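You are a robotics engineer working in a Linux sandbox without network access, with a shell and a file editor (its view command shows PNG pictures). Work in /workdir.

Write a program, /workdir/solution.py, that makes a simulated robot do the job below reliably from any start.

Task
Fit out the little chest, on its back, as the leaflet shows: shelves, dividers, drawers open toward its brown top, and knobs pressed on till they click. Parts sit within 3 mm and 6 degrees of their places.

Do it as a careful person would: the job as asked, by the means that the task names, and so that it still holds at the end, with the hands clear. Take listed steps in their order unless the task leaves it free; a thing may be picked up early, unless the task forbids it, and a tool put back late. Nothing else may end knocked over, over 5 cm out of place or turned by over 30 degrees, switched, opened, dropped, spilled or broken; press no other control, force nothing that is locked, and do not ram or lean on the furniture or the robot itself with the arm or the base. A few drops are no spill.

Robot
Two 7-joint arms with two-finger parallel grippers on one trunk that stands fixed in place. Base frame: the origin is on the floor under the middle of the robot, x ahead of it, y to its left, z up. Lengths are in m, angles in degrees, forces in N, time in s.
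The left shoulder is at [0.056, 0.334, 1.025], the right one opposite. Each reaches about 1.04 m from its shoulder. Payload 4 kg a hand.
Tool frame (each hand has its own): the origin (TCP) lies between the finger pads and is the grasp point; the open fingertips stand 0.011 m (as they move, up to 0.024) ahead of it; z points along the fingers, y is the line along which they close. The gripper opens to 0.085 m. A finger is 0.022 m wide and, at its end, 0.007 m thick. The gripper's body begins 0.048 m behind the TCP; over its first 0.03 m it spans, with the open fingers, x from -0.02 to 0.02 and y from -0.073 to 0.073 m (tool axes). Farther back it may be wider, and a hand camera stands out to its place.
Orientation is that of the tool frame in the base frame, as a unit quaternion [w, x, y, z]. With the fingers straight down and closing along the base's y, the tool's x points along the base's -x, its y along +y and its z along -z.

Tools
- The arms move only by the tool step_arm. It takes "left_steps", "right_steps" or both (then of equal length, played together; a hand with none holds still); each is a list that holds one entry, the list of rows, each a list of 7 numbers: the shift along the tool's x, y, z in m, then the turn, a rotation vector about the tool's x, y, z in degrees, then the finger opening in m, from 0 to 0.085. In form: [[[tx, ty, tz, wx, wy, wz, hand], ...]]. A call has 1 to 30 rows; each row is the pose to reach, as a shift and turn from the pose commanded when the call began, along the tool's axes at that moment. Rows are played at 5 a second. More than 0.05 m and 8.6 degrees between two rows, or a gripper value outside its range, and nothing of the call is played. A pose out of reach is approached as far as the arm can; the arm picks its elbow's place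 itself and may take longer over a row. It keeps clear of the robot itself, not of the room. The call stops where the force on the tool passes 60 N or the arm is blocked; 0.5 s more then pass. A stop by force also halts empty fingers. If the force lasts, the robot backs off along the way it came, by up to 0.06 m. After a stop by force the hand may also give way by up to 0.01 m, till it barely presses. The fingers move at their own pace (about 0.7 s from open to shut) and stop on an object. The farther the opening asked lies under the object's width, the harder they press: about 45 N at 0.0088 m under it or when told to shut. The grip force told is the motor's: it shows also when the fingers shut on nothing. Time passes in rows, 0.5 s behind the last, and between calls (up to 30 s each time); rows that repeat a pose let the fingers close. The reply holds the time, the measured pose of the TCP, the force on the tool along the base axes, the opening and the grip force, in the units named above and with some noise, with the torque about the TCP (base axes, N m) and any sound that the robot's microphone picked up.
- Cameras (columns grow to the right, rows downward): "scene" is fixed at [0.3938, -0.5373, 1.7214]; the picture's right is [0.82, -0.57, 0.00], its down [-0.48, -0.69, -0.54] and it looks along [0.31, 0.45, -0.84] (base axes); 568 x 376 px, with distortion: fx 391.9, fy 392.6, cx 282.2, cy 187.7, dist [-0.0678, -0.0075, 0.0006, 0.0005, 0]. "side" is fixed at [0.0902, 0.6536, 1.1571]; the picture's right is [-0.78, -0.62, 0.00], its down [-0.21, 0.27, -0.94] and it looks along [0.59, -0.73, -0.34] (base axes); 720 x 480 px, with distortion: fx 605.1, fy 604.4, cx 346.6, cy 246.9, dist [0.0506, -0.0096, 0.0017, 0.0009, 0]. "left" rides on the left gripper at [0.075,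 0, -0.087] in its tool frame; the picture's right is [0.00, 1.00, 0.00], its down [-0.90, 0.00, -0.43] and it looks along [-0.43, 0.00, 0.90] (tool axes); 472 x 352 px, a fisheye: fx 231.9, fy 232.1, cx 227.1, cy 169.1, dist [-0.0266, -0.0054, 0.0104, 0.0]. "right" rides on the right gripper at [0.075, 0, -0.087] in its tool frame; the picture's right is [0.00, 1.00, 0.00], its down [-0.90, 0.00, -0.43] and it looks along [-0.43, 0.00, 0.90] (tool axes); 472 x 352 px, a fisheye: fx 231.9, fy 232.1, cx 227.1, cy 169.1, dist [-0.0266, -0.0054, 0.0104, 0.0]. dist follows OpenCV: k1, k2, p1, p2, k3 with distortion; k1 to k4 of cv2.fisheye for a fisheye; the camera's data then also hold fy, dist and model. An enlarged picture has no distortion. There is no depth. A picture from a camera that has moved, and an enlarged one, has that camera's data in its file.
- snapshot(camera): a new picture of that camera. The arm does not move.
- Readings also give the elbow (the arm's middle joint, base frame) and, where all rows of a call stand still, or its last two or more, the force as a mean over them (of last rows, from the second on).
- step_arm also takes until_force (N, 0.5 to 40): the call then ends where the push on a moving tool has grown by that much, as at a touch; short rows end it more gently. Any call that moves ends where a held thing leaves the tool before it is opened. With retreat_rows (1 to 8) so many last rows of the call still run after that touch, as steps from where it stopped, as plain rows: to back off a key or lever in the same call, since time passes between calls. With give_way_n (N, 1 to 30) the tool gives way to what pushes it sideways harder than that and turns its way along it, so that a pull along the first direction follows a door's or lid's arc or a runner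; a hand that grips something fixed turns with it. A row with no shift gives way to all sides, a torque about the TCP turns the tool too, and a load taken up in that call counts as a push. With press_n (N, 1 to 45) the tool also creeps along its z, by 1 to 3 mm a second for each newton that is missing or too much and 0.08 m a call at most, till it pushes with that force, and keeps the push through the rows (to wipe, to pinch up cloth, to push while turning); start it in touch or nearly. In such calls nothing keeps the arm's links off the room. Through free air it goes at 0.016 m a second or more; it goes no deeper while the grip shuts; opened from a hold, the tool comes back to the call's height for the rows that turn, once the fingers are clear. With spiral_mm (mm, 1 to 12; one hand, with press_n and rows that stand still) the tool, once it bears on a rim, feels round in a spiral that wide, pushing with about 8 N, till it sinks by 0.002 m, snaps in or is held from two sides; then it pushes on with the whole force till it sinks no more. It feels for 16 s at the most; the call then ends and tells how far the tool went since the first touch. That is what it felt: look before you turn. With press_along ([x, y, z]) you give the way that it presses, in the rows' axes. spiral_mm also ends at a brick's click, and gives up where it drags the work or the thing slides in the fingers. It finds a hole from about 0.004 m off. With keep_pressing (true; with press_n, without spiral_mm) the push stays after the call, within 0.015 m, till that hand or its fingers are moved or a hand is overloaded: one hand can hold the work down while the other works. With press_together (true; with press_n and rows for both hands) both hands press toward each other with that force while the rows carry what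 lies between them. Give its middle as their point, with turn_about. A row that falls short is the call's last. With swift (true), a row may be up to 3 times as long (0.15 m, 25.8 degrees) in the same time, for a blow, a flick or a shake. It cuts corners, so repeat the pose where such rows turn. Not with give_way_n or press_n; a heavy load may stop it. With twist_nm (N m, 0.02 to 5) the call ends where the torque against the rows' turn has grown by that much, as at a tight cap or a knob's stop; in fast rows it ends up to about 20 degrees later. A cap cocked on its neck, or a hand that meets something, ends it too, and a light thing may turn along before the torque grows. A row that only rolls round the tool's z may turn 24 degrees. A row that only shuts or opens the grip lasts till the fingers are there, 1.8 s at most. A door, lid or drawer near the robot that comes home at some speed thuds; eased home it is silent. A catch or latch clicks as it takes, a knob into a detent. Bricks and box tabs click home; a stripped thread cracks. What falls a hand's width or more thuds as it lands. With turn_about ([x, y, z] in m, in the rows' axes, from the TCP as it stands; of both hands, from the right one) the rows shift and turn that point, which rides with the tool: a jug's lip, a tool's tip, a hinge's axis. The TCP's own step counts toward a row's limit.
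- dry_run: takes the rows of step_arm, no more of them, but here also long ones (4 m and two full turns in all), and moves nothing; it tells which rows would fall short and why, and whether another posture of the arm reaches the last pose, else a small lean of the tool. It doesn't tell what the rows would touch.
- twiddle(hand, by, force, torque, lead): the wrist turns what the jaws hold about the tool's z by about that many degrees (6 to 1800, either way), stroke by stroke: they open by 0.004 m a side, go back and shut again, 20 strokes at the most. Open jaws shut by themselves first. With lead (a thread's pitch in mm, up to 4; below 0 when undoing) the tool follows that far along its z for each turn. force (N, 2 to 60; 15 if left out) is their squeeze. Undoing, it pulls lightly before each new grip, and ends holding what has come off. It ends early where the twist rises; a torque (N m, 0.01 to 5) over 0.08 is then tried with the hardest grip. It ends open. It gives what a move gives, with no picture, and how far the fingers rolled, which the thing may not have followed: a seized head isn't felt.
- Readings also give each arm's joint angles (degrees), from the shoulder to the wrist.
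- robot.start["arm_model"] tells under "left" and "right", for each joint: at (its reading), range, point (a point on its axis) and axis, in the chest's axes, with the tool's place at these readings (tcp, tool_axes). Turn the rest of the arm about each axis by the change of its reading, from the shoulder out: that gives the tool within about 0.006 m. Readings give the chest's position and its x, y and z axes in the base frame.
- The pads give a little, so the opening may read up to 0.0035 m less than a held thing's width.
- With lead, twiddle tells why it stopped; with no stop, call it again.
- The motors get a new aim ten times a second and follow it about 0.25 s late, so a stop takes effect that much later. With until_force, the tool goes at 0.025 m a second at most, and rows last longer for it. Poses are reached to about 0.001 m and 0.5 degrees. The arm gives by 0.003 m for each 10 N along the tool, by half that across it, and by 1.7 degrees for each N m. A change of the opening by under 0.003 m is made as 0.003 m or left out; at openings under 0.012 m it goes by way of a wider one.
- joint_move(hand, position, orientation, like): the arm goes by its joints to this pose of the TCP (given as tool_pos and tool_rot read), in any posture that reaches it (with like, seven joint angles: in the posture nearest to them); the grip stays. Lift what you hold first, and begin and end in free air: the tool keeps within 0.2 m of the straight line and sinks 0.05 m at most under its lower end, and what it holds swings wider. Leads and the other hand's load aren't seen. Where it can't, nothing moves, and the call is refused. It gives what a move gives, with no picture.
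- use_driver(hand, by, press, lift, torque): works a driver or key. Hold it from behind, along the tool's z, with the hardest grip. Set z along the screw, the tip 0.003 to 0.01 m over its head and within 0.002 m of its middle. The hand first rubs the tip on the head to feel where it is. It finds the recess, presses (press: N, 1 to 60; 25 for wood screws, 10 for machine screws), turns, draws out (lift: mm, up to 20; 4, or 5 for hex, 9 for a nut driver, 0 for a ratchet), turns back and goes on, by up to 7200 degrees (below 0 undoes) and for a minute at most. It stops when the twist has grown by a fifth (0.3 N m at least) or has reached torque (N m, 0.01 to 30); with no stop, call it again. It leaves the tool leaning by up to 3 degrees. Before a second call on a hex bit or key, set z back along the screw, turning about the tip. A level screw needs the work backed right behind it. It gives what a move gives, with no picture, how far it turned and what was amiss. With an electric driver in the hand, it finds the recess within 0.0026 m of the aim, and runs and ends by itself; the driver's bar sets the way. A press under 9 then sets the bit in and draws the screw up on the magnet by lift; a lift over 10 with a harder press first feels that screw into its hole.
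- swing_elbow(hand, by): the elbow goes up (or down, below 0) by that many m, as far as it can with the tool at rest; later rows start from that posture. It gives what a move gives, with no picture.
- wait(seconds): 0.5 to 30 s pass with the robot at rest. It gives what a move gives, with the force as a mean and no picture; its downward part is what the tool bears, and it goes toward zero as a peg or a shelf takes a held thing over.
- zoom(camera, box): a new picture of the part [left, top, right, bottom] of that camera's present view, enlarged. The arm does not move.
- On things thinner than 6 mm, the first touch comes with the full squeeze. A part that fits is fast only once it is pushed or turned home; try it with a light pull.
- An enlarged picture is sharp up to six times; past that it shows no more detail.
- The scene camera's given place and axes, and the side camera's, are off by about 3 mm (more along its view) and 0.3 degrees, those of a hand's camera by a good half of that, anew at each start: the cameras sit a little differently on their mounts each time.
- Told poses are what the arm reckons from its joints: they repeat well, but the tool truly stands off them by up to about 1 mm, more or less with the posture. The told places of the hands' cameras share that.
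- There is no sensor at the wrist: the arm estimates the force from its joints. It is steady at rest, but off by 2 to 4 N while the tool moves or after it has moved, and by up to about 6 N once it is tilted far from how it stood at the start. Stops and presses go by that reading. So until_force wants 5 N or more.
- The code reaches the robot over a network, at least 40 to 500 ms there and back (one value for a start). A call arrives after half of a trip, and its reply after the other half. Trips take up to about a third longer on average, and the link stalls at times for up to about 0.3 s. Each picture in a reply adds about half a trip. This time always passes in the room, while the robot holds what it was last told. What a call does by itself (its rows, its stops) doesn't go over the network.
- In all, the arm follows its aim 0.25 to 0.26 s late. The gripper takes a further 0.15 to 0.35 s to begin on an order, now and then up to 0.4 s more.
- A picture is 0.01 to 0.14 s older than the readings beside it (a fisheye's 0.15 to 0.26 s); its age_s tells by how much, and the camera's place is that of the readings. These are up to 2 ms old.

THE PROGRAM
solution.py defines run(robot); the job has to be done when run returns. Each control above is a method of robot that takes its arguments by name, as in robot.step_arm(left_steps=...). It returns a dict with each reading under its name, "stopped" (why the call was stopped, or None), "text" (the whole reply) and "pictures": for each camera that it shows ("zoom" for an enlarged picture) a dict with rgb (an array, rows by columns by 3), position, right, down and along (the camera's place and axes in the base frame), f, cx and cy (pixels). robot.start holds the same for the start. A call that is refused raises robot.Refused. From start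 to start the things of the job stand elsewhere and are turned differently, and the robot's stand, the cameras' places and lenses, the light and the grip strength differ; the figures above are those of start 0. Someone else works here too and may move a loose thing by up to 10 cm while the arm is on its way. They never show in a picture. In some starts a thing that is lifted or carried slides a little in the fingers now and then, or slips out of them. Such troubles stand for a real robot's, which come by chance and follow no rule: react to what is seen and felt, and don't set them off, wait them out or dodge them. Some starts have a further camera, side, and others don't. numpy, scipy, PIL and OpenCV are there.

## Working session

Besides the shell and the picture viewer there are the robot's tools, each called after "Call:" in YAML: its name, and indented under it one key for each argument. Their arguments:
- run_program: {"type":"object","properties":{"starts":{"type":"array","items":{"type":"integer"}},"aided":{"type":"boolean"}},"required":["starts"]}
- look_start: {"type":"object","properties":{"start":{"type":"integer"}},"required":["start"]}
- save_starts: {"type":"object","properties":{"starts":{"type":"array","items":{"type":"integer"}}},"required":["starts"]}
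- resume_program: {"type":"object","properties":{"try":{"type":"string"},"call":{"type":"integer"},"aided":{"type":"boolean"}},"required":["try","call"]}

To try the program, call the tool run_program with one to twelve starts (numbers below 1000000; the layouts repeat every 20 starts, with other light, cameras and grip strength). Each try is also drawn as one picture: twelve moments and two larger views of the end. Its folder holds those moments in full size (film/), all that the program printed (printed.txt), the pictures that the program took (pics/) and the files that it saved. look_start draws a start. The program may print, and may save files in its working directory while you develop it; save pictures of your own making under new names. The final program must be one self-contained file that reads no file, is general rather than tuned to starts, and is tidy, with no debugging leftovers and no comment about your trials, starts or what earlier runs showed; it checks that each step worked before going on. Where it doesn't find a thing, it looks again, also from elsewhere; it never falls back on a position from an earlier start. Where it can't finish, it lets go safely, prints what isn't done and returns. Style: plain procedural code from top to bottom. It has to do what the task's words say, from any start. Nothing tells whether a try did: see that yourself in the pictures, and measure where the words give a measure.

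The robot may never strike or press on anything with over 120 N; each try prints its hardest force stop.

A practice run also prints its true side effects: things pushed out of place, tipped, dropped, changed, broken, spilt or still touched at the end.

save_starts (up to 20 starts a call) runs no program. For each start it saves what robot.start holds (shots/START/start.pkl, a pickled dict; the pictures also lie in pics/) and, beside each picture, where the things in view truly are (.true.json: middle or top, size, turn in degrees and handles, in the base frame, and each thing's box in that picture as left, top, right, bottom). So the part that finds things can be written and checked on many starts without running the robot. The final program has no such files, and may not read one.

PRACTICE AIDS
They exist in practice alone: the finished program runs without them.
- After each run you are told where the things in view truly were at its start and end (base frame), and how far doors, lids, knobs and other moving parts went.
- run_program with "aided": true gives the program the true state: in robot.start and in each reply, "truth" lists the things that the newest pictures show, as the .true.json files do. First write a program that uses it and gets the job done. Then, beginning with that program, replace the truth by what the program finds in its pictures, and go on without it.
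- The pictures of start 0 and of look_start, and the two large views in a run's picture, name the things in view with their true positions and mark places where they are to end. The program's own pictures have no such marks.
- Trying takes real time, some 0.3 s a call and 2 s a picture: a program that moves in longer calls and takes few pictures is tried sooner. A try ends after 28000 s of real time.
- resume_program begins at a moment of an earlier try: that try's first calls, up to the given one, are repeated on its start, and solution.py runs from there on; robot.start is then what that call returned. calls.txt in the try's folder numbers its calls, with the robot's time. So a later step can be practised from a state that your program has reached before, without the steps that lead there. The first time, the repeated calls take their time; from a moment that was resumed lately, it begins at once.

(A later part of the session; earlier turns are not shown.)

```bash
cd /workdir && cat src/c_find.py
```

```text
# ---------------------------------------------------------------- finding the chest and the parts

# The ways in which parts may rest.
STANCES = {"drawer": [np.eye(3), about(X, 90), about(X, -90), about(Y, 90), about(Y, -90)],
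           "knob": [np.eye(3), about(Y, 90), about(Y, 180)],
           "board": [np.eye(3), about(X, 90), about(Y, 90)]}
IN_RACK = [np.eye(3), about(X, 4.5), about(X, -4.5)]


def spot_chest(view):
    """The chest's pose in a picture, or None."""
    balance(view)
    points = grid(np.arange(0.35, 0.95, 0.006), np.arange(-0.5, 0.5, 0.006), [NOMINAL_RIM])
    pattern = grid((-0.045, 0, 0.045), (-0.045, 0, 0.045), [0])
    points = points[sum(coloured(points + shift, [view], "white") for shift in pattern) > 5]
    poses = frame(points[:, None], about(Z, np.arange(0, 360, 5))).reshape(-1, 4, 4)
    best, spread = (2.2, None), (0.005, 0.005, 0.005, 0.3, 0.3, 2.5)
    for pose in sift(S.chest_looks, poses, [view], 0.004, None, 5, 0.008):
        pose, backing = fit(S.chest_looks, home_in(S.chest_looks, pose, [view], spread), [view], spread)
        merit = backing + likeness(S.chest_looks, pose[None], [view], 0.001)[0]
        if backing > 0.45 and merit > best[0]:
            best = merit, pose
    return best[1]


def calibrate(views):
    """Fit the chest, how the cameras sit on their mounts and how the arms differ, to pictures of the chest."""
    sightings = []
    for view in views:
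        balance(view)
        spread = (0.003, 0.003, 0.003, 0.4, 0.4, 0.5)
        pose, backing = fit(S.chest_looks, home_in(S.chest_looks, S.chest, [view], spread), [view], spread)
        if backing > 0.45:
            sightings.append((view, inverse(camera(view)) @ pose))
    if len(sightings) < len(views):
        return False

    def unpack(steps):
        return S.chest @ nudge(steps[:6]), dict(zip(HANDS, nudge(steps[6:18].reshape(2, 6)))), dict(zip(HANDS, (steps[18:], -steps[18:])))

    def misfit(steps):
        chest, mounts, arms = unpack(steps)
        seen = [difference(chest, shifted(view.told, arms[view.hand]) @ mounts[view.hand] @ pose) for view, pose in sightings]
        return np.r_[np.ravel(np.divide(seen, [0.0003] * 3 + [0.1] * 3)), difference(level(chest), chest) / 0.03,
                     steps[6:18] / np.tile([0.0015, 0.0015, 0.003] + [0.2] * 3, 2), steps[18:] / 0.0006]

    S.chest, S.mount_error, S.arm_error = unpack(least_squares(misfit, np.zeros(21), x_scale="jac").x)
    S.bench = frame(S.chest[:3, 3], about(Z, 90 * np.round(np.degrees(np.arctan2(S.chest[1, 0], S.chest[0, 0])) / 90)))
    return True


def aligned(view, blockers):
    """The picture, with its camera's place corrected by the chest's edges."""
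    spread = (0.001, 0.001, 0.0007, 0.05, 0.05, 0.15)
    chest, backing = fit(S.chest_looks, S.chest, [view], spread, blockers, reaches=(0.0025, 0.0015, 0.001, 0.0006))
    log("   chest", view.hand, "backing %.2f" % backing, dstr(S.chest, chest))  #DBG
    if backing > 0.35:
        view.fix = S.chest @ inverse(chest)
    return view


def new_part(name):
    widths = {colour: width for colour, width, _ in DRAWERS}
    half = np.array({"shelf": SHELF, "divider": DIVIDER, "knob": KNOB}.get(name) or (widths[name], DRAWER_DEPTH, DRAWER_HEIGHT)) / 2
    kind = "drawer" if name in widths else "knob" if name == "knob" else "board"
    looks = drawer_shape(half, name) if kind == "drawer" else knob_shape() if kind == "knob" else board_shape(half, True)
    return SimpleNamespace(name=name, kind=kind, half=half, looks=looks, colour={"board": "wood", "knob": "white"}.get(kind, name),
                           pose=None, spot=None, slot=None, racked=kind == "board", adrift=False, placed=False, tries=0)


def unrack(part):
    if part.racked:
        part.racked, part.looks = False, board_shape(part.half, False)


def ground(points):
    """The height of the mat or the table under the points."""
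    local = carry(inverse(S.bench), points)[..., :2]
    return S.bench[2, 3] + np.where(((local > MAT[0]) & (local < MAT[1])).all(-1), MAT_Z, TABLE_Z)


def rested(part, pose):
    """The pose laid flat on the ground if it nearly is so, else None."""
    axis = np.abs(pose[2, :3]).argmax()
    flat = turned(pose, np.degrees(np.cross(pose[:3, axis] * np.sign(pose[2, axis]), Z)), pose[:3, 3])
    flat[2, 3] = ground(pose[None, :3, 3])[0] + part.half[axis]
    distance, angle = apart(pose, flat)
    return flat if distance < (0.006 if part.racked else 0.003) and angle < 3 else None


def around(part):
    """The things that may hide a part or lie under it."""
    return chest_boxes(S.chest) + loose_boxes(part) + ([] if part.racked else rack_boxes())


def vacant(part, poses):
    """Whether the part could lie at the poses without reaching into other things or into the ground."""
    core = grid(np.linspace(-0.8, 0.8, 9), (-0.5, 0.5), (-0.5, 0.6)) * part.half
    ends = corners(part, poses, -0.003)
    return (gap(carry(poses, core), around(part) + room_boxes(), 0.002) > 0.0005) & (ends[..., 2].min(-1) > ground(ends).min(-1) - 0.003)


def guesses(part, views, R, near=None):
    """Poses at which the part could rest on the bench, turned by R and any yaw, as far as its colour tells."""
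    spacing = 0.004 if part.kind == "drawer" else 0.003
    spots = carry(S.bench, grid(*[np.arange(a, b, spacing) for a, b in zip(*BENCH)], [0]))
    if near:
        spots = spots[np.linalg.norm(spots[:, :2] - near[0][:2], axis=1) < near[1]]
    height = np.abs(R[2]) @ part.half
    spots[:, 2] = ground(spots) + 2 * height
    colour = "lit" if part.racked else part.colour
    least = 0.3 if near and part.kind == "drawer" else 0.5
    spots = spots[coloured(spots, views, colour, least) >= (1 if part.kind == "drawer" else min(2, len(views)))]
    spots = spots[gap(spots[:, None] - height * Z, obstacles(part), 0.002) > 0]
    if part.kind == "knob":
        return frame(spots[:, None] - height * Z, about(Z, np.arange(0, 360, 30 if abs(R[2, 2]) < 0.5 else 360)) @ R).reshape(-1, 4, 4)
    step = np.degrees(0.004 / np.linalg.norm(part.half[:2]))
    turns = about(Z, np.arange(0, 360 if part.kind == "drawer" else 180, step)) @ R
    ends = [spots[:, None] + turns @ X * (1, 1, 0) * share * part.half[0] for share in (-0.7, -0.35, 0.35, 0.7)]
    likely = sum(coloured(end, views, colour, least) > 0 for end in ends) >= 3
    mark = (part.half[2] - PLATE / 2 if part.kind == "drawer" else part.half[2] * R[2, 2]) * Z
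    return frame(spots[:, None] - height * Z - turns @ mark * (1, 1, 0), turns)[likely]


def leeway(part, pose, flat):
    """How far a part may differ from a guess, along its own axes; less so for one that lies flat on the ground."""
    turning = np.degrees(0.003 / np.linalg.norm(part.half[:2]))
    leaning = {"drawer": (7, 7, 7), "knob": (4, 4, 4), "board": (2, 1, 1)}[part.kind]
    up = np.abs(pose[2, :3])
    spread = np.r_[np.full(3, 0.003 if part.kind == "drawer" else 0.002), up * turning + (1 - up) * leaning]
    return np.where(np.r_[up > 0.9, up < 0.9] & flat, np.repeat((0.0004, 0.1), 3), spread)


def settle(part, guess, views, flat, refine=fit):
    """Improve a guess at a part's pose, and tell its edges' support, its likeness and its merit."""
    pose, backing = refine(part.looks, guess, views, 1.5 * leeway(part, guess, flat), around(part))
    alike = likeness(part.looks, pose[None], views, 0.001)[0]
    log_candidate(part, pose, backing, alike)  #DBG
    return SimpleNamespace(pose=pose, backing=backing, alike=alike, flat=flat, merit=(backing + 0.4 * alike + 0.03 * flat) * vacant(part, pose))


def likeliest(part, found, views):
    """The pose that the pictures bear out best, after polishing the few best; None if they bear out none."""
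    found = sorted(found, key=lambda f: -f.merit)[:3]
    found += [settle(part, f.pose, views, f.flat and part.kind == "knob", polish) for f in found if found[0].backing < 0.8]
    found = [f for f in found if f.backing > 0.5 and f.alike > 0.3 and f.merit > 0]
    return max(found, key=lambda f: f.merit).pose if found else None


def search(part, views, near=None):
    """Fits of a part where it seems to rest on the bench."""
    small, stances = part.kind == "knob", IN_RACK if part.racked else STANCES[part.kind]
    blur = 0.003 if part.kind == "drawer" else 0.002
    poses = [pose for R in stances for pose in sift(part.looks, guesses(part, views, R, near), views, blur, lambda T: vacant(part, T),
                                                    *((20 if abs(R[2, 2]) < 0.5 else 6, 0.002) if small else (4, 0.008)))]
    if small or not poses:
        return [settle(part, pose, views, True) for pose in poses]
    poses = np.array(poses)[np.argsort(-likeness(part.looks, np.array(poses), views, blur))[:7]]
    return [settle(part, home_in(part.looks, pose, views, leeway(part, pose, flat)), views, flat) for pose in poses for flat in (True, False)]


def rummage(part, views, spot, reach):
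    """Fits of a part however it lies, from guesses that lay one of its edges along one that the pictures show."""
    random, size, count = np.random.default_rng(S.rounds), np.linalg.norm(part.half), 150000
    spacing = 0.001 + reach / 200
    steps = np.arange(-reach, reach, spacing)
    points = grid(spot[0] + steps, spot[1] + steps, S.bench[2, 3] + np.arange(TABLE_Z, 0.03 + min(size, 0.05), spacing))
    points, directions = triangulate(points, views)
    nearby = points[:, None] + 0.003 * np.r_[np.eye(3), -np.eye(3)]
    tinted = sum(coloured(nearby, views, colour, 0.2) for colour in part.looks.names).max(1, initial=0) >= 3
    log("   edge points", len(points), tinted.sum())  #DBG
    if not tinted.any():
        return []

    def rolled(x):
        y = unit(np.cross(x, random.normal(size=x.shape)))
        return np.stack([x, y, np.cross(x, y)], -1)

    seen, own = (random.choice(np.flatnonzero(among), count) for among in (tinted, part.looks.crease))
    directions = directions[seen] * random.choice((-1, 1), (count, 1))
    poses = frame(points[seen], rolled(directions)) @ inverse(frame(part.looks.edge[own], rolled(part.looks.along[own])))
    spread = np.repeat((min(0.003, size / 10), np.degrees(0.004 / max(size, 0.03))), 3)
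    for scale in (1, 0.7, 0.45):
        kept = sift(part.looks, poses, views, scale * spread[0], lambda T: vacant(part, T), int(40 * scale), 0.005)
        if not kept:
            return []
        steps = np.r_[np.zeros((1, 6)), scale * spread * random.normal(size=(150, 6))]
        poses = (np.array(kept)[:, None] @ nudge(steps)).reshape(-1, 4, 4)
    return [settle(part, pose, views, False) for pose in kept]


def hollowness(part, view):
    """Above 0 where a picture shows the drawer open toward its +y, below 0 for its -y, 0 where it doesn't tell."""
    w, d, h = part.half
    eye = camera(view)[:3, 3]
    facing = dot(unit(eye - part.pose[:3, 3]), part.pose[:3, 1])
    side, heights, widths = np.sign(facing), np.linspace(0.012 - h, h - PLATE - 0.006, 12), np.linspace(0.012 - w, w - 0.012, 16)
    rim, inside = (carry(part.pose, np.r_[grid((inset - w, w - inset), [side * d], heights), grid(widths, [side * d], [inset - h])])
                   for inset in (WALL / 2, WALL + 0.003))
    seen = ~hidden(eye, rim, hand_boxes(view) + obstacles(part), 0.001)
    light = []
    for points in (rim, inside):
        row, column, within = pixel_index(view, carry(inverse(camera(view)), points))
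        light.append(np.log(shades(view)[row, column].mean(1) + 10))
        seen &= within
    if abs(facing) < 0.3 or seen.sum() < 20:
        return 0.0
    return side * (np.abs(light[0] - light[1])[seen].mean() - 0.19)


def squared(part, pose):
    """Of the poses in which a part looks the same, one with a board's z upward or a knob's y level."""
    if part.kind != "knob":
        return pose @ frame(R=about(X, 180)) if part.kind == "board" and pose[2, 2] < 0 else pose
    z = pose[:3, 2]
    y = unit(np.cross(Z, z) if abs(z[2]) < 0.9 else np.cross(z, X))
    return frame(pose[:3, 3], np.c_[np.cross(y, z), y, z])


def corners(part, pose, margin=0.0):
    return carry(pose, grid(*[(-1, 1)] * 3) * (part.half + margin))


def side_hands(point):
    return HANDS if point[1] > S.bench[1, 3] else HANDS[::-1]


def find_chest():
    """Find the chest, calibrate both hands' cameras on it, and return the pictures taken on the way."""
    for hand, spot in (("left", (0.63, 0.0)), ("right", (0.63, -0.1)), ("left", (0.7, 0.2)), ("right", (0.7, -0.3))):
        first = look([hand], np.r_[spot, NOMINAL_RIM - 0.03], 0.24, 0.4, Z - 0.3 * X)
        S.chest = first and spot_chest(first)
        if S.chest is not None:
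            break
    else:
        return None
    S.bench = frame(S.chest[:3, 3])
    for slant in (0.0, 0.25):
        close, wide = [], [first]
        for hand, side in (("left", 1), ("right", -1)):
            for turn_, roll in enumerate((130, -20)):
                close.append(look([hand], S.chest[:3, 3] - 0.01 * Z, 0.13, 0.27, Z - slant * X, side * roll))
                wide.append(look_over(hand, turn_))
            stand_by(hand, watch_pose(hand))
            close.append(picture(hand, ball(S.chest[:3, 3], 0.13)))
        if all(close) and calibrate(close):
            S.aim = {hand: tool(hand) for hand in HANDS}
            return [view for view in wide if view]
    return None


def look_over(hand, round_):
    """A picture of one side of the bench, from another direction in each round."""
    spot, radius, distance = ((0.02, 0.27), 0.21, 0.34) if hand == "left" else ((0.05, -0.33), 0.26, 0.39)
    slant = [(-0.1, -0.35), (-0.25, 0.3), (0.15, 0.0), (-0.4, -0.1), (0.1, 0.35)][round_ % 5]
    return look([hand], carry(S.bench, np.array([(*spot, -0.05)]))[0], radius, distance,
                (slant[0], slant[1] * (1 if hand == "left" else -1), 1))


def new_rack(boards):
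    """The rack that the boards were seen in."""
    half, middle = np.array(RACKS[boards[0].name]) / 2, np.mean([board.slot[:3, 3] for board in boards], 0)
    pose = frame((*middle[:2], ground(middle[None])[0] + RACK / 2), boards[0].slot[:3, :3])
    size = np.r_[boards[0].half[:2] + (0.0013, 0.0008), RACK / 2]
    slots = [(frame(y * Y), size) for y in np.linspace(0.015 - half[1], half[1] - 0.015, len(boards))]
    return SimpleNamespace(pose=pose, half=half, slots=slots, looks=rack_shape(half, slots))


def refit(rack, views):
    pose, backing = fit(rack.looks, rack.pose, views, (0.003, 0.003, 0.0003, 0.05, 0.05, 1.5), chest_boxes(S.chest) + loose_boxes(), reaches=(0.004, 0.002, 0.001, 0.0006))
    log("   rack", "backing %.2f" % backing, dstr(rack.pose, pose))  #DBG
    if backing > 0.45:
        rack.pose = pose


def take_stock(views, names):
    """Search the pictures for the parts with these names whose places aren't known."""
    for name in names:
        for part in S.parts:
            if part.name == name and part.pose is None:
                pose = likeliest(part, search(part, views), views)
                if pose is None:
                    break
                part.pose, part.spot, part.adrift = squared(part, pose), pose[:3, 3], False
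                if part.racked:
                    part.slot = level(pose)
        boards = [part for part in S.parts if part.name == name]
        if name not in S.racks and all(board.slot is not None for board in boards):
            S.racks[name] = new_rack(boards)
            refit(S.racks[name], views)


def inspect(part):
    """Take close looks at a part on the bench, to know its pose well and a drawer's open side; False if it isn't there."""
    size, views = np.linalg.norm(part.half), []
    for sides in ((1, -1), (1,), (-1,)):
        if part.kind != "knob" and abs(part.pose[2, 1]) < 0.7:
            across, along = part.pose[:3, 1], part.pose[:3, 0] * (0.3 if part.kind == "board" else 0)
            toward = [Z + 0.7 * s * across + t * along for s in sides for t in (-1, 1)]
        else:
            toward = about(Z, np.arange(0, 360, 30)) @ (Z + 0.65 * X)
        view = look(side_hands(part.spot)[:1], part.spot, size + 0.025, 0.185 + size, toward) or look(HANDS, part.spot, size + 0.025, 0.2 + size, toward)
        views += [view] if view else []
        found = views and search(part, views, (part.spot, 0.035 + part.half[2])) + [settle(part, part.pose, views, False)]
        pose = likeliest(part, found, views)
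        part.pose = None if pose is None else squared(part, pose)
        log_part("inspect", part)  #DBG
        if pose is None:
            return False
        part.spot = pose[:3, 3]
        hollow = sum(hollowness(part, view) for view in views) if part.kind == "drawer" else 1
        if hollow < 0:
            part.pose = part.pose @ frame(R=about(Z, 180))
        if abs(hollow) > 0.08:
            return True
    part.adrift = True
    return True


def seat_poses(part, spot, reach):
    """Poses that the part would have if it had dropped into a free seat within that reach of a spot."""
    seats = [seat for seat in S.seats if seat.name == part.name and seat.part is None]
    return [raised(seat.pose, height) for seat in seats if np.linalg.norm(seat.pose[:2, 3] - spot[:2]) < reach
            for height in np.arange(0, entry_height(part), 0.005)]


def pick_out(part, views, spot, radius):
    """A part's pose in three pictures of a spot's surroundings, however it lies, or None."""
    for rack in S.racks.values():
        refit(rack, views)
    slots = [(rack.pose @ T, size) for rack in S.racks.values() for T, size in rack.slots]
    lines = np.concatenate([skin(around(part), 0.0015, 2)] + [skin([slot], 0.0015) for slot in slots])
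    for view in views:
        discount(view, around(part), lines, np.linalg.norm(spot - camera(view)[:3, 3]))
    found = search(part, views, (spot, radius)) + rummage(part, views, spot, radius)
    return likeliest(part, found + [settle(part, pose, views, False) for pose in seat_poses(part, spot, radius)], views)


def hunt(part, spot, reach):
    """Look from three sides for a part within that reach of a spot; False if it doesn't show."""
    unrack(part)
    S.rounds += 1
    part.pose, radius = None, reach + np.linalg.norm(part.half)
    ways = about(Z, np.array([-80, 0, 80]) + 25 * (S.rounds % 3 - 1)) @ (Z - 0.45 * X)
    views = [aligned(view, loose_boxes()) for way in ways if (view := look(side_hands(spot), spot, radius, 0.18 + radius, way))]
    pose = pick_out(part, views, spot, radius) if len(views) == 3 else None
    if pose is not None:
        part.pose, part.spot, part.adrift = squared(part, pose), pose[:3, 3], rested(part, pose) is None
    log_part("hunt %.3f %s %s v%d" % (reach, np.round(spot, 4).tolist(), part.adrift, views[0].n), part)  #DBG
    return pose is not None


def locate(part):
    """Make sure of a loose part's pose, and look round for it if it has fallen or been moved; False if it doesn't show."""
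    spot = part.spot
    for reach in (0, 0.1, 0.2, 0.1):
        if reach:
            hunt(part, spot, reach)
        if part.pose is not None and (hunt(part, part.spot, 0.015) if part.adrift else inspect(part)):
            return True
    part.spot = None
    return False
```

```bash
cd /workdir && cat src/d_plan.py src/z_debug.py
```

```text
# ---------------------------------------------------------------- choosing how to hold a part

TILTS = (-35, -25, -16, -8, 0, 8, 16, 25, 35, 45)
HOVER, SLACK = 0.02, 0.007


def tool_frame(tip, closing, back, width):
    """The tool's pose with its fingertips' middle at a point, closing along one direction and reaching in from another."""
    return frame(tip + back * fingertip(width), np.c_[np.cross(closing, -back), closing, -back])


def side_grasps(part):
    """Grasps across a board or a drawer, from each of its sides, with the fingers tilted more or less."""
    ways = []
    for closing, quarter, tilt in product((X, -X, Y, -Y, Z, -Z), range(0, 360, 90), TILTS):
        width = 2 * np.abs(closing) @ part.half
        if width > 0.08 or closing[2] and part.kind == "drawer":
            continue
        out, along, back = about(closing, quarter + np.array([0, 90, tilt])) @ (X if closing[2] else Z)
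        deep, long = np.abs([out, along]) @ part.half
        thin = min(deep, long) if tilt == 45 else deep
        room = 2 * thin - min(0.007, thin) - 0.001 - 0.011 * abs(np.sin(np.radians(tilt)))
        bite = min(0.008, room / np.cos(np.radians(tilt)))
        shifts = [0, -0.4 * long, 0.4 * long] if long > 0.05 or part.name == "divider" else [0]
        by_edges = part.kind == "board" and width > 0.01
        rolls = (0, -5, 5, -9, 9, -13, 13) if part.kind == "board" and quarter == 0 and not by_edges else (0,)
        for shift, roll in product([long - min(0.007, long)] if tilt == 45 else shifts, rolls):
            anchor = out * (deep - min(0.007, deep)) + along * shift
            pose = tool_frame(anchor - back * bite, closing, back, width)
            cost = (tilt / 30) ** 2 + (roll / 7) ** 2 + 0.8 * (shift != 0) + 2 * (width > 0.07) + 3 * (quarter != 0)
            ways.append((turned(pose, roll * X, anchor), pose, width, cost, by_edges))
    return ways


def peg_grasps(part):
    """Grasps on a drawer's peg, for one that stands too far off for any other."""
    ways = []
    for yaw, tilt in product(range(0, 360, 20), (-45, -35, -25, 25, 35, 45)):
        closing = about(Z, yaw) @ Y
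        back = about(closing, tilt) @ Z
        tip = (part.half[2] + 0.0008) * Z + 0.0015 * unit(back * (1, 1, 0)) + 0.011 * unit(Z - back * back[2])
        pose = tool_frame(tip, closing, back, 2 * PEG_RADIUS)
        ways.append((pose, pose, 2 * PEG_RADIUS, 6.0, True))
    return ways


def knob_grasps():
    """Grasps across a knob's head, and by its ends for one that lies hemmed in."""
    sides = [(Y, about(Y, quarter + tilt) @ Z, (tilt / 30) ** 2 + 1.5 * (quarter != 0)) for quarter, tilt in product(range(0, 360, 90), TILTS)]
    ways = []
    for closing, back, cost in sides + [(Z, X, 5.0), (-Z, X, 5.0)]:
        for bite, shift, extra in ((0.004, 0, 0), (0.004, 0.005, 2), (0.004, -0.005, 2), (-0.0015, 0, 3)):
            if bite > 0 or back[2] > 0.65:
                pose = tool_frame(np.cross(closing, back) * shift - back * bite, closing, back, 2 * HEAD_RADIUS)
                ways.append((pose, pose, 2 * HEAD_RADIUS, cost + extra, closing is not Y))
    return ways


@lru_cache(None)
def grasps(name):
    """Ways to hold a part, in its frame: the tool's pose as it grips and once the part is free, the width, a cost,
    and whether the grasp only serves to move the part about."""
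    part = next(part for part in S.parts if part.name == name)
    ways = knob_grasps() if part.kind == "knob" else side_grasps(part) + (peg_grasps(part) if part.kind == "drawer" else [])
    gripping, carrying, width, cost, makeshift = map(np.array, zip(*ways))
    return SimpleNamespace(gripping=gripping, carrying=carrying, width=width, cost=cost, makeshift=makeshift)


def clearance(poses, openings, boxes, most=0.008):
    """How far the hand stays from the boxes at each pose."""
    room = np.zeros(len(poses))
    for opening in np.unique(openings):
        for chunk in np.array_split(np.flatnonzero(openings == opening), 1 + len(poses) // 500):
            room[chunk] = gap(carry(poses[chunk], hand_points(opening)), boxes, most)
    return room


def open_for(width):
    return np.minimum(width + 2 * SLACK, FULL_OPEN)


def entry_height(part):
    """How far above its place a part first meets the chest or the peg."""
    return {"knob": PEG_HEIGHT, "divider": DIVIDER[2]}.get(part.name, DEPTH)


def taking_cost(hand, part, poses, tools, widths):
    """The cost of each grasp (columns) on the part at each of the poses (rows), for taking it up or setting it down."""
    tools, widths = poses[:, None] @ tools, np.broadcast_to(widths, (len(poses), len(widths)))
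    cost = strain(hand, raised(tools, 0.012)) + np.where(np.abs(tools[..., 2, 1]) < 0.85, 4 * np.abs(tools[..., 2, 1]), np.inf)
    cost += 8 * np.maximum(side_of(hand) * (S.bench[1, 3] - tools[..., 1, 3]) - 0.1, 0)
    able = np.isfinite(cost)
    floor = np.minimum(*(clearance(tools[able], opening, ground_boxes()) for opening in (widths[able], open_for(widths[able]))))
    cost[able] += np.where(floor > 0.0002, 0, np.inf)
    able = np.isfinite(cost)
    room = np.minimum(*(clearance(withdrawn(tools[able], up), open_for(widths[able]), obstacles(part)) for up in (0, 0.025)))
    cost[able] += np.where(room > 0.001, ((0.008 - room) / 0.004) ** 2, np.inf)
    return cost


def spare_height(part, tools, widths):
    """How far above its place the fingers have to let the part go, to keep clear of its neighbours."""
    spare = np.full(len(tools), np.inf)
    for height in np.arange(0, {"divider": 0.0021, "knob": 0.0001}.get(part.name, 0.031), 0.002):
        left = np.flatnonzero(np.isinf(spare))
        spare[left[clearance(raised(tools[left], height), widths[left] + SLACK, obstacles(part)) > 0.0015]] = height
    return spare


def fitting_cost(hand, part, goals, ways):
    """The cost of each grasp (columns) for fitting the part at each of the goals (rows)."""
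    tools = goals[:, None] @ ways.carrying
    cost = np.maximum(strain(hand, tools), strain(hand, raised(tools, entry_height(part) + HOVER)))
    eye = (tools @ S.mount[hand])[..., :3, 3] - raised(goals, part.half[2])[:, None, :3, 3]
    cost += (np.maximum(np.degrees(np.arccos(unit(eye)[..., 2])) - 45, 0) / 8) ** 2 + np.where(ways.makeshift, np.inf, 0)
    cost += np.where(tools[..., 2, 2] < -0.8, 0, np.inf)
    if part.kind == "knob":
        cost += 2 * dot(tools[..., :3, 1], unit((watch_pose(other(hand))[:3, 3] - tools[..., :3, 3]) * (1, 1, 0))) ** 2
    able = np.isfinite(cost)
    cost[able] += spare_height(part, tools[able], np.broadcast_to(ways.width, cost.shape)[able]) / 0.015
    return cost


def alike_poses(part, pose):
    """The poses in which the part looks the same."""
    return pose @ frame(R=about(Z, np.arange(0, 360, {"knob": 15, "board": 180, "drawer": 360}[part.kind])))


def resting_places(part):
    """Poses in which the part could be set down on free spots of the mat."""
    spots = carry(S.bench, grid(np.arange(-0.11, 0.13, 0.02), np.arange(-0.38, 0.39, 0.02), [MAT_Z + 0.008]))
    room = gap(spots[:, None], obstacles(part), 0.1) - 0.1 * np.abs(spots[:, 0] - 0.55)
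    places = []
    for side in (-1, 1):
        mine = side * (spots[:, 1] - S.bench[1, 3]) > 0
        for spot in distinct(frame(spots[mine]), room[mine], 3, 0.07):
            for R in STANCES[part.kind][:1 if part.kind == "board" else None]:
                middle = spot[:3, 3] + (np.abs(R[2]) @ part.half - 0.008) * Z
                places += list(frame(middle, about(Z, np.arange(0, 360, 30)) @ R))
    places = np.array(places)
    points = carry(places, skin([(np.eye(4), part.half)], 0.012))
    on_mat = np.ptp(ground(points.reshape(-1, 3)).reshape(len(places), -1), axis=1) == 0
    return places[on_mat & (gap(points, obstacles(part)) > 0.012)]


def meeting(hand, grasp, width, ways, ending):
    """For a board that one hand has in a grasp: a cost, the grasp in which the other hand can take it over, and its pose for that."""
    taker, opening = other(hand), open_for(SHELF[1])
    angles = np.degrees(np.arccos(np.clip(ways.carrying[:, :3, 2] @ grasp[:3, 2], -1, 1)))
    cost = np.where((angles > 60) & (angles < 120), ending.min(0) + ways.cost, np.inf)
    for way in np.argsort(cost)[:min(np.isfinite(cost).sum(), 40)]:
        second = ways.carrying[way]
        room = min(gap(carry(second, hand_points(opening)), hand_at(grasp, open_for(width))),
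                   gap(carry(grasp, hand_points(open_for(width))), hand_at(second, opening)))
        z, y = -unit(grasp[:3, 2] + second[:3, 2]), side_of(hand) * unit(second[:3, 2] - grasp[:3, 2])
        poses = frame(S.chest[:3, 3] + (-0.03, 0, 0.16), turn(grid([0], (-15, 0, 15), (-30, -15, 0, 15, 30))) @ np.array([np.cross(y, z), y, z]))
        effort = strain(hand, poses @ grasp) + np.maximum(strain(taker, poses @ second), strain(taker, poses @ second @ frame(-0.08 * Z)))
        if room > 0.012 and np.isfinite(effort.min()):
            return cost[way] + effort.min(), way, poses[effort.argmin()]
    return np.inf, None, None


def plan(part, seats):
    """The hand, the grasp and the target for a part's next move: a seat, or else the other hand or a spot on the mat."""
    ways, sources = grasps(part.name), alike_poses(part, part.pose)
    if part.kind == "board" and not part.racked:
        sources = np.r_[sources, sources @ frame(R=about(X, 180))]
    goals = np.concatenate([alike_poses(part, seat.pose) for seat in seats])
    take = {hand: taking_cost(hand, part, sources, ways.gripping, ways.width) + ways.cost for hand in HANDS}
    ending = {hand: fitting_cost(hand, part, goals, ways) for hand in HANDS}

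    def job(hand, way, target, seat=None, passing=None):
        return SimpleNamespace(hand=hand, source=sources[take[hand][:, way].argmin()], gripping=ways.gripping[way], carrying=ways.carrying[way],
                               width=ways.width[way], target=target, seat=seat, passing=passing)

    def cheapest(costs):
        totals = np.array([take[hand].min(0) + costs[hand] for hand in HANDS])
        h, target, way = np.unravel_index(totals.argmin(), totals.shape)
        return totals.min(), HANDS[h], way, target

    def seat_of(goal):
        return goals[goal], seats[goal * len(seats) // len(goals)]

    cost, hand, way, goal = cheapest(ending)
    options = [] if part.adrift and part.kind == "drawer" else [(cost, job(hand, way, *seat_of(goal)))]
    if options and cost < 12:
        return options[0][1]
    for hand in HANDS if part.kind == "board" else ():
        first = take[hand].min(0)
        for way in np.argsort(first)[:min(np.isfinite(first).sum(), 12)]:
            cost, second, pose = meeting(hand, ways.carrying[way], ways.width[way], ways, ending[other(hand)])
            if pose is not None:
                passing = SimpleNamespace(pose=pose, grasp=ways.carrying[second], width=ways.width[second])
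                options.append((first[way] + cost, job(hand, way, *seat_of(ending[other(hand)][:, second].argmin()), passing)))
    places = resting_places(part)
    there = {hand: taking_cost(hand, part, places, ways.carrying, ways.width) for hand in HANDS}
    onward = ending
    for _ in range(3):
        rest = np.min([(there[hand] + ways.cost + onward[hand].min(0)).min(1) for hand in HANDS], 0)
        staging = {hand: there[hand] + rest[:, None] + 5 for hand in HANDS}
        onward = {hand: np.r_[ending[hand], staging[hand]] for hand in HANDS}
    cost, hand, way, place = cheapest(staging)
    cost, best = min(options + [(cost, job(hand, way, places[place]))], key=lambda option: option[0])
    return best if np.isfinite(cost) else None


def leaflet():
    """The seats in the chest, in the order in which they are to be filled."""
    across = about(Z, -90)
    seats = [("shelf", frame((*place, -SHELF[2] / 2), across)) for place in SHELF_PLACES]
    seats += [("divider", frame((*place, -DIVIDER[2] / 2))) for place in DIVIDER_PLACES]
    drawers = [(colour, frame((*place, DRAWER_SEAT), across)) for colour, _, place in DRAWERS]
    seats += drawers + [("knob", raised(pose, KNOB_SEAT)) for _, pose in drawers]
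    return [SimpleNamespace(name=name, pose=S.chest @ pose, part=None) for name, pose in seats]


# ---- development aids
import pickle, sys, time
np.set_printoptions(suppress=True, linewidth=220)
VIEWS = []
CPU = [time.process_time()]
CALLS = [0]
LOG = []
def log(*a):
    if not LOG: LOG.append(open("log.txt", "w"))
    print("[%3d %6.1f c%5.1f]" % (CALLS[0], S.reading.get("time", 0) if hasattr(S, "reading") else 0, time.process_time() - CPU[0]), *a, flush=True, file=LOG[0])
def pstr(T):
    return "None" if T is None else "%s %s" % (np.round(T[:3, 3] * 1000, 1), np.round(Rotation.from_matrix(T[:3, :3]).as_euler("xyz", degrees=True), 1))
def dstr(A, B):
    d = difference(A, B)
    return "(%.2f %.2f %.2f | %.2f %.2f %.2f)" % (*(d[:3] * 1000), *d[3:])
def log_move(hand, aim, n, touching, options):
    CALLS[0] += 1
    r = S.reading; T = tool(hand)
    extra = [l for l in LAST["reply"]["text"].split("\n") if not l.startswith(("left_", "right_", "time", "chest", "left joints", "right joints", "stops so"))]
    q = r[hand + "_joint angles"]
    log("   .", hand[0], "n%d" % n, np.round(T[:3, 3], 3), "err", np.round((T[:3, 3] - aim[:3, 3]) * 1000, 1), "%.1f" % apart(T, aim)[1], "F", r[hand + "_force"], "M", r[hand + "_wrist_torque"],
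        "w%.1f" % (1000 * r[hand + "_grip_width"]), "q", [int(q[i]) for i in (2, 3, 4, 5, 6)], "ey%.2f" % r[hand + "_elbow"][1], "T" if touching else "", options or "", extra or "")
def log_view(view):
    CALLS[0] += 1
    view.n = len(VIEWS)
    VIEWS.append(dict({k: v for k, v in vars(view).items() if k not in ("maps", "rgb", "known_edges", "known_faces")}, tools={h: tool(h) for h in HANDS}, widths={h: S.reading[h + "_grip_width"] for h in HANDS},
                      parts=[(p.name, p.pose, p.placed, not p.racked) for p in S.parts], racks={k: r.pose for k, r in S.racks.items()},
                      load={h: l and (next(i for i, p in enumerate(S.parts) if p is l.part), l.hold, l.width) for h, l in S.load.items()}))
    log("   . view", view.n, view.hand, "f%.0f" % view.f)
    with open("views.pkl", "wb") as f:
        pickle.dump(dict(views=VIEWS, mount=S.mount, shoulder=S.shoulder, mount_error=S.mount_error, arm_error=S.arm_error, chest=S.chest, bench=S.bench), f)
LAST = {}
def log_reply(reply):
    LAST["reply"] = reply
    CALLS[0] += reply is not S.reading
def log_solve(step, res, weight, pixel):
    LAST.update(step=step, res=res, weight=weight, pixel=pixel)
CAND = []
def log_candidate(part, pose, backing, alike):
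    CAND.append((part.name, pose, backing, alike))
def log_part(what, part):
    log(what, part.name, pstr(part.pose), [(round(float(b), 2), round(float(l), 2)) for _, _, b, l in CAND[-6:]]); CAND.clear()
def log_job(part, job):
    if not job: return log("JOB", part.name, job)
    g, e = job.source @ job.gripping, job.target @ job.carrying
    log("JOB", part.name, job.hand, "cost 0 w%.0f tilt %.0f,%.0f" % (job.width * 1000, np.degrees(np.arccos(min(1, -g[2, 2]))), np.degrees(np.arccos(min(1, -e[2, 2])))), "PASS" if job.passing else "seat" if job.seat else "STAGE", pstr(job.target))

DROP = 0.0
_swing = swing
def swing(hand, goal):
    load = S.load[hand]
    if DROP and load and not hasattr(load.part, "fell"):
        random = LAST.setdefault("random", np.random.default_rng(int(S.chest[0, 3] * 1e6)))
        load.part.fell = True
        if random.random() < DROP:
            k = int(random.choice([0, 24, 24] + list(random.integers(25, size=4))))
            _swing(hand, swept(hand, S.aim[hand], goal)[k])
            log("DROPPING", load.part.name, k, pstr(tool(hand) @ load.hold))
            grip(hand, min(load.width + 0.012, FULL_OPEN)); grip(hand, 0)
            return False
    return _swing(hand, goal)
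```

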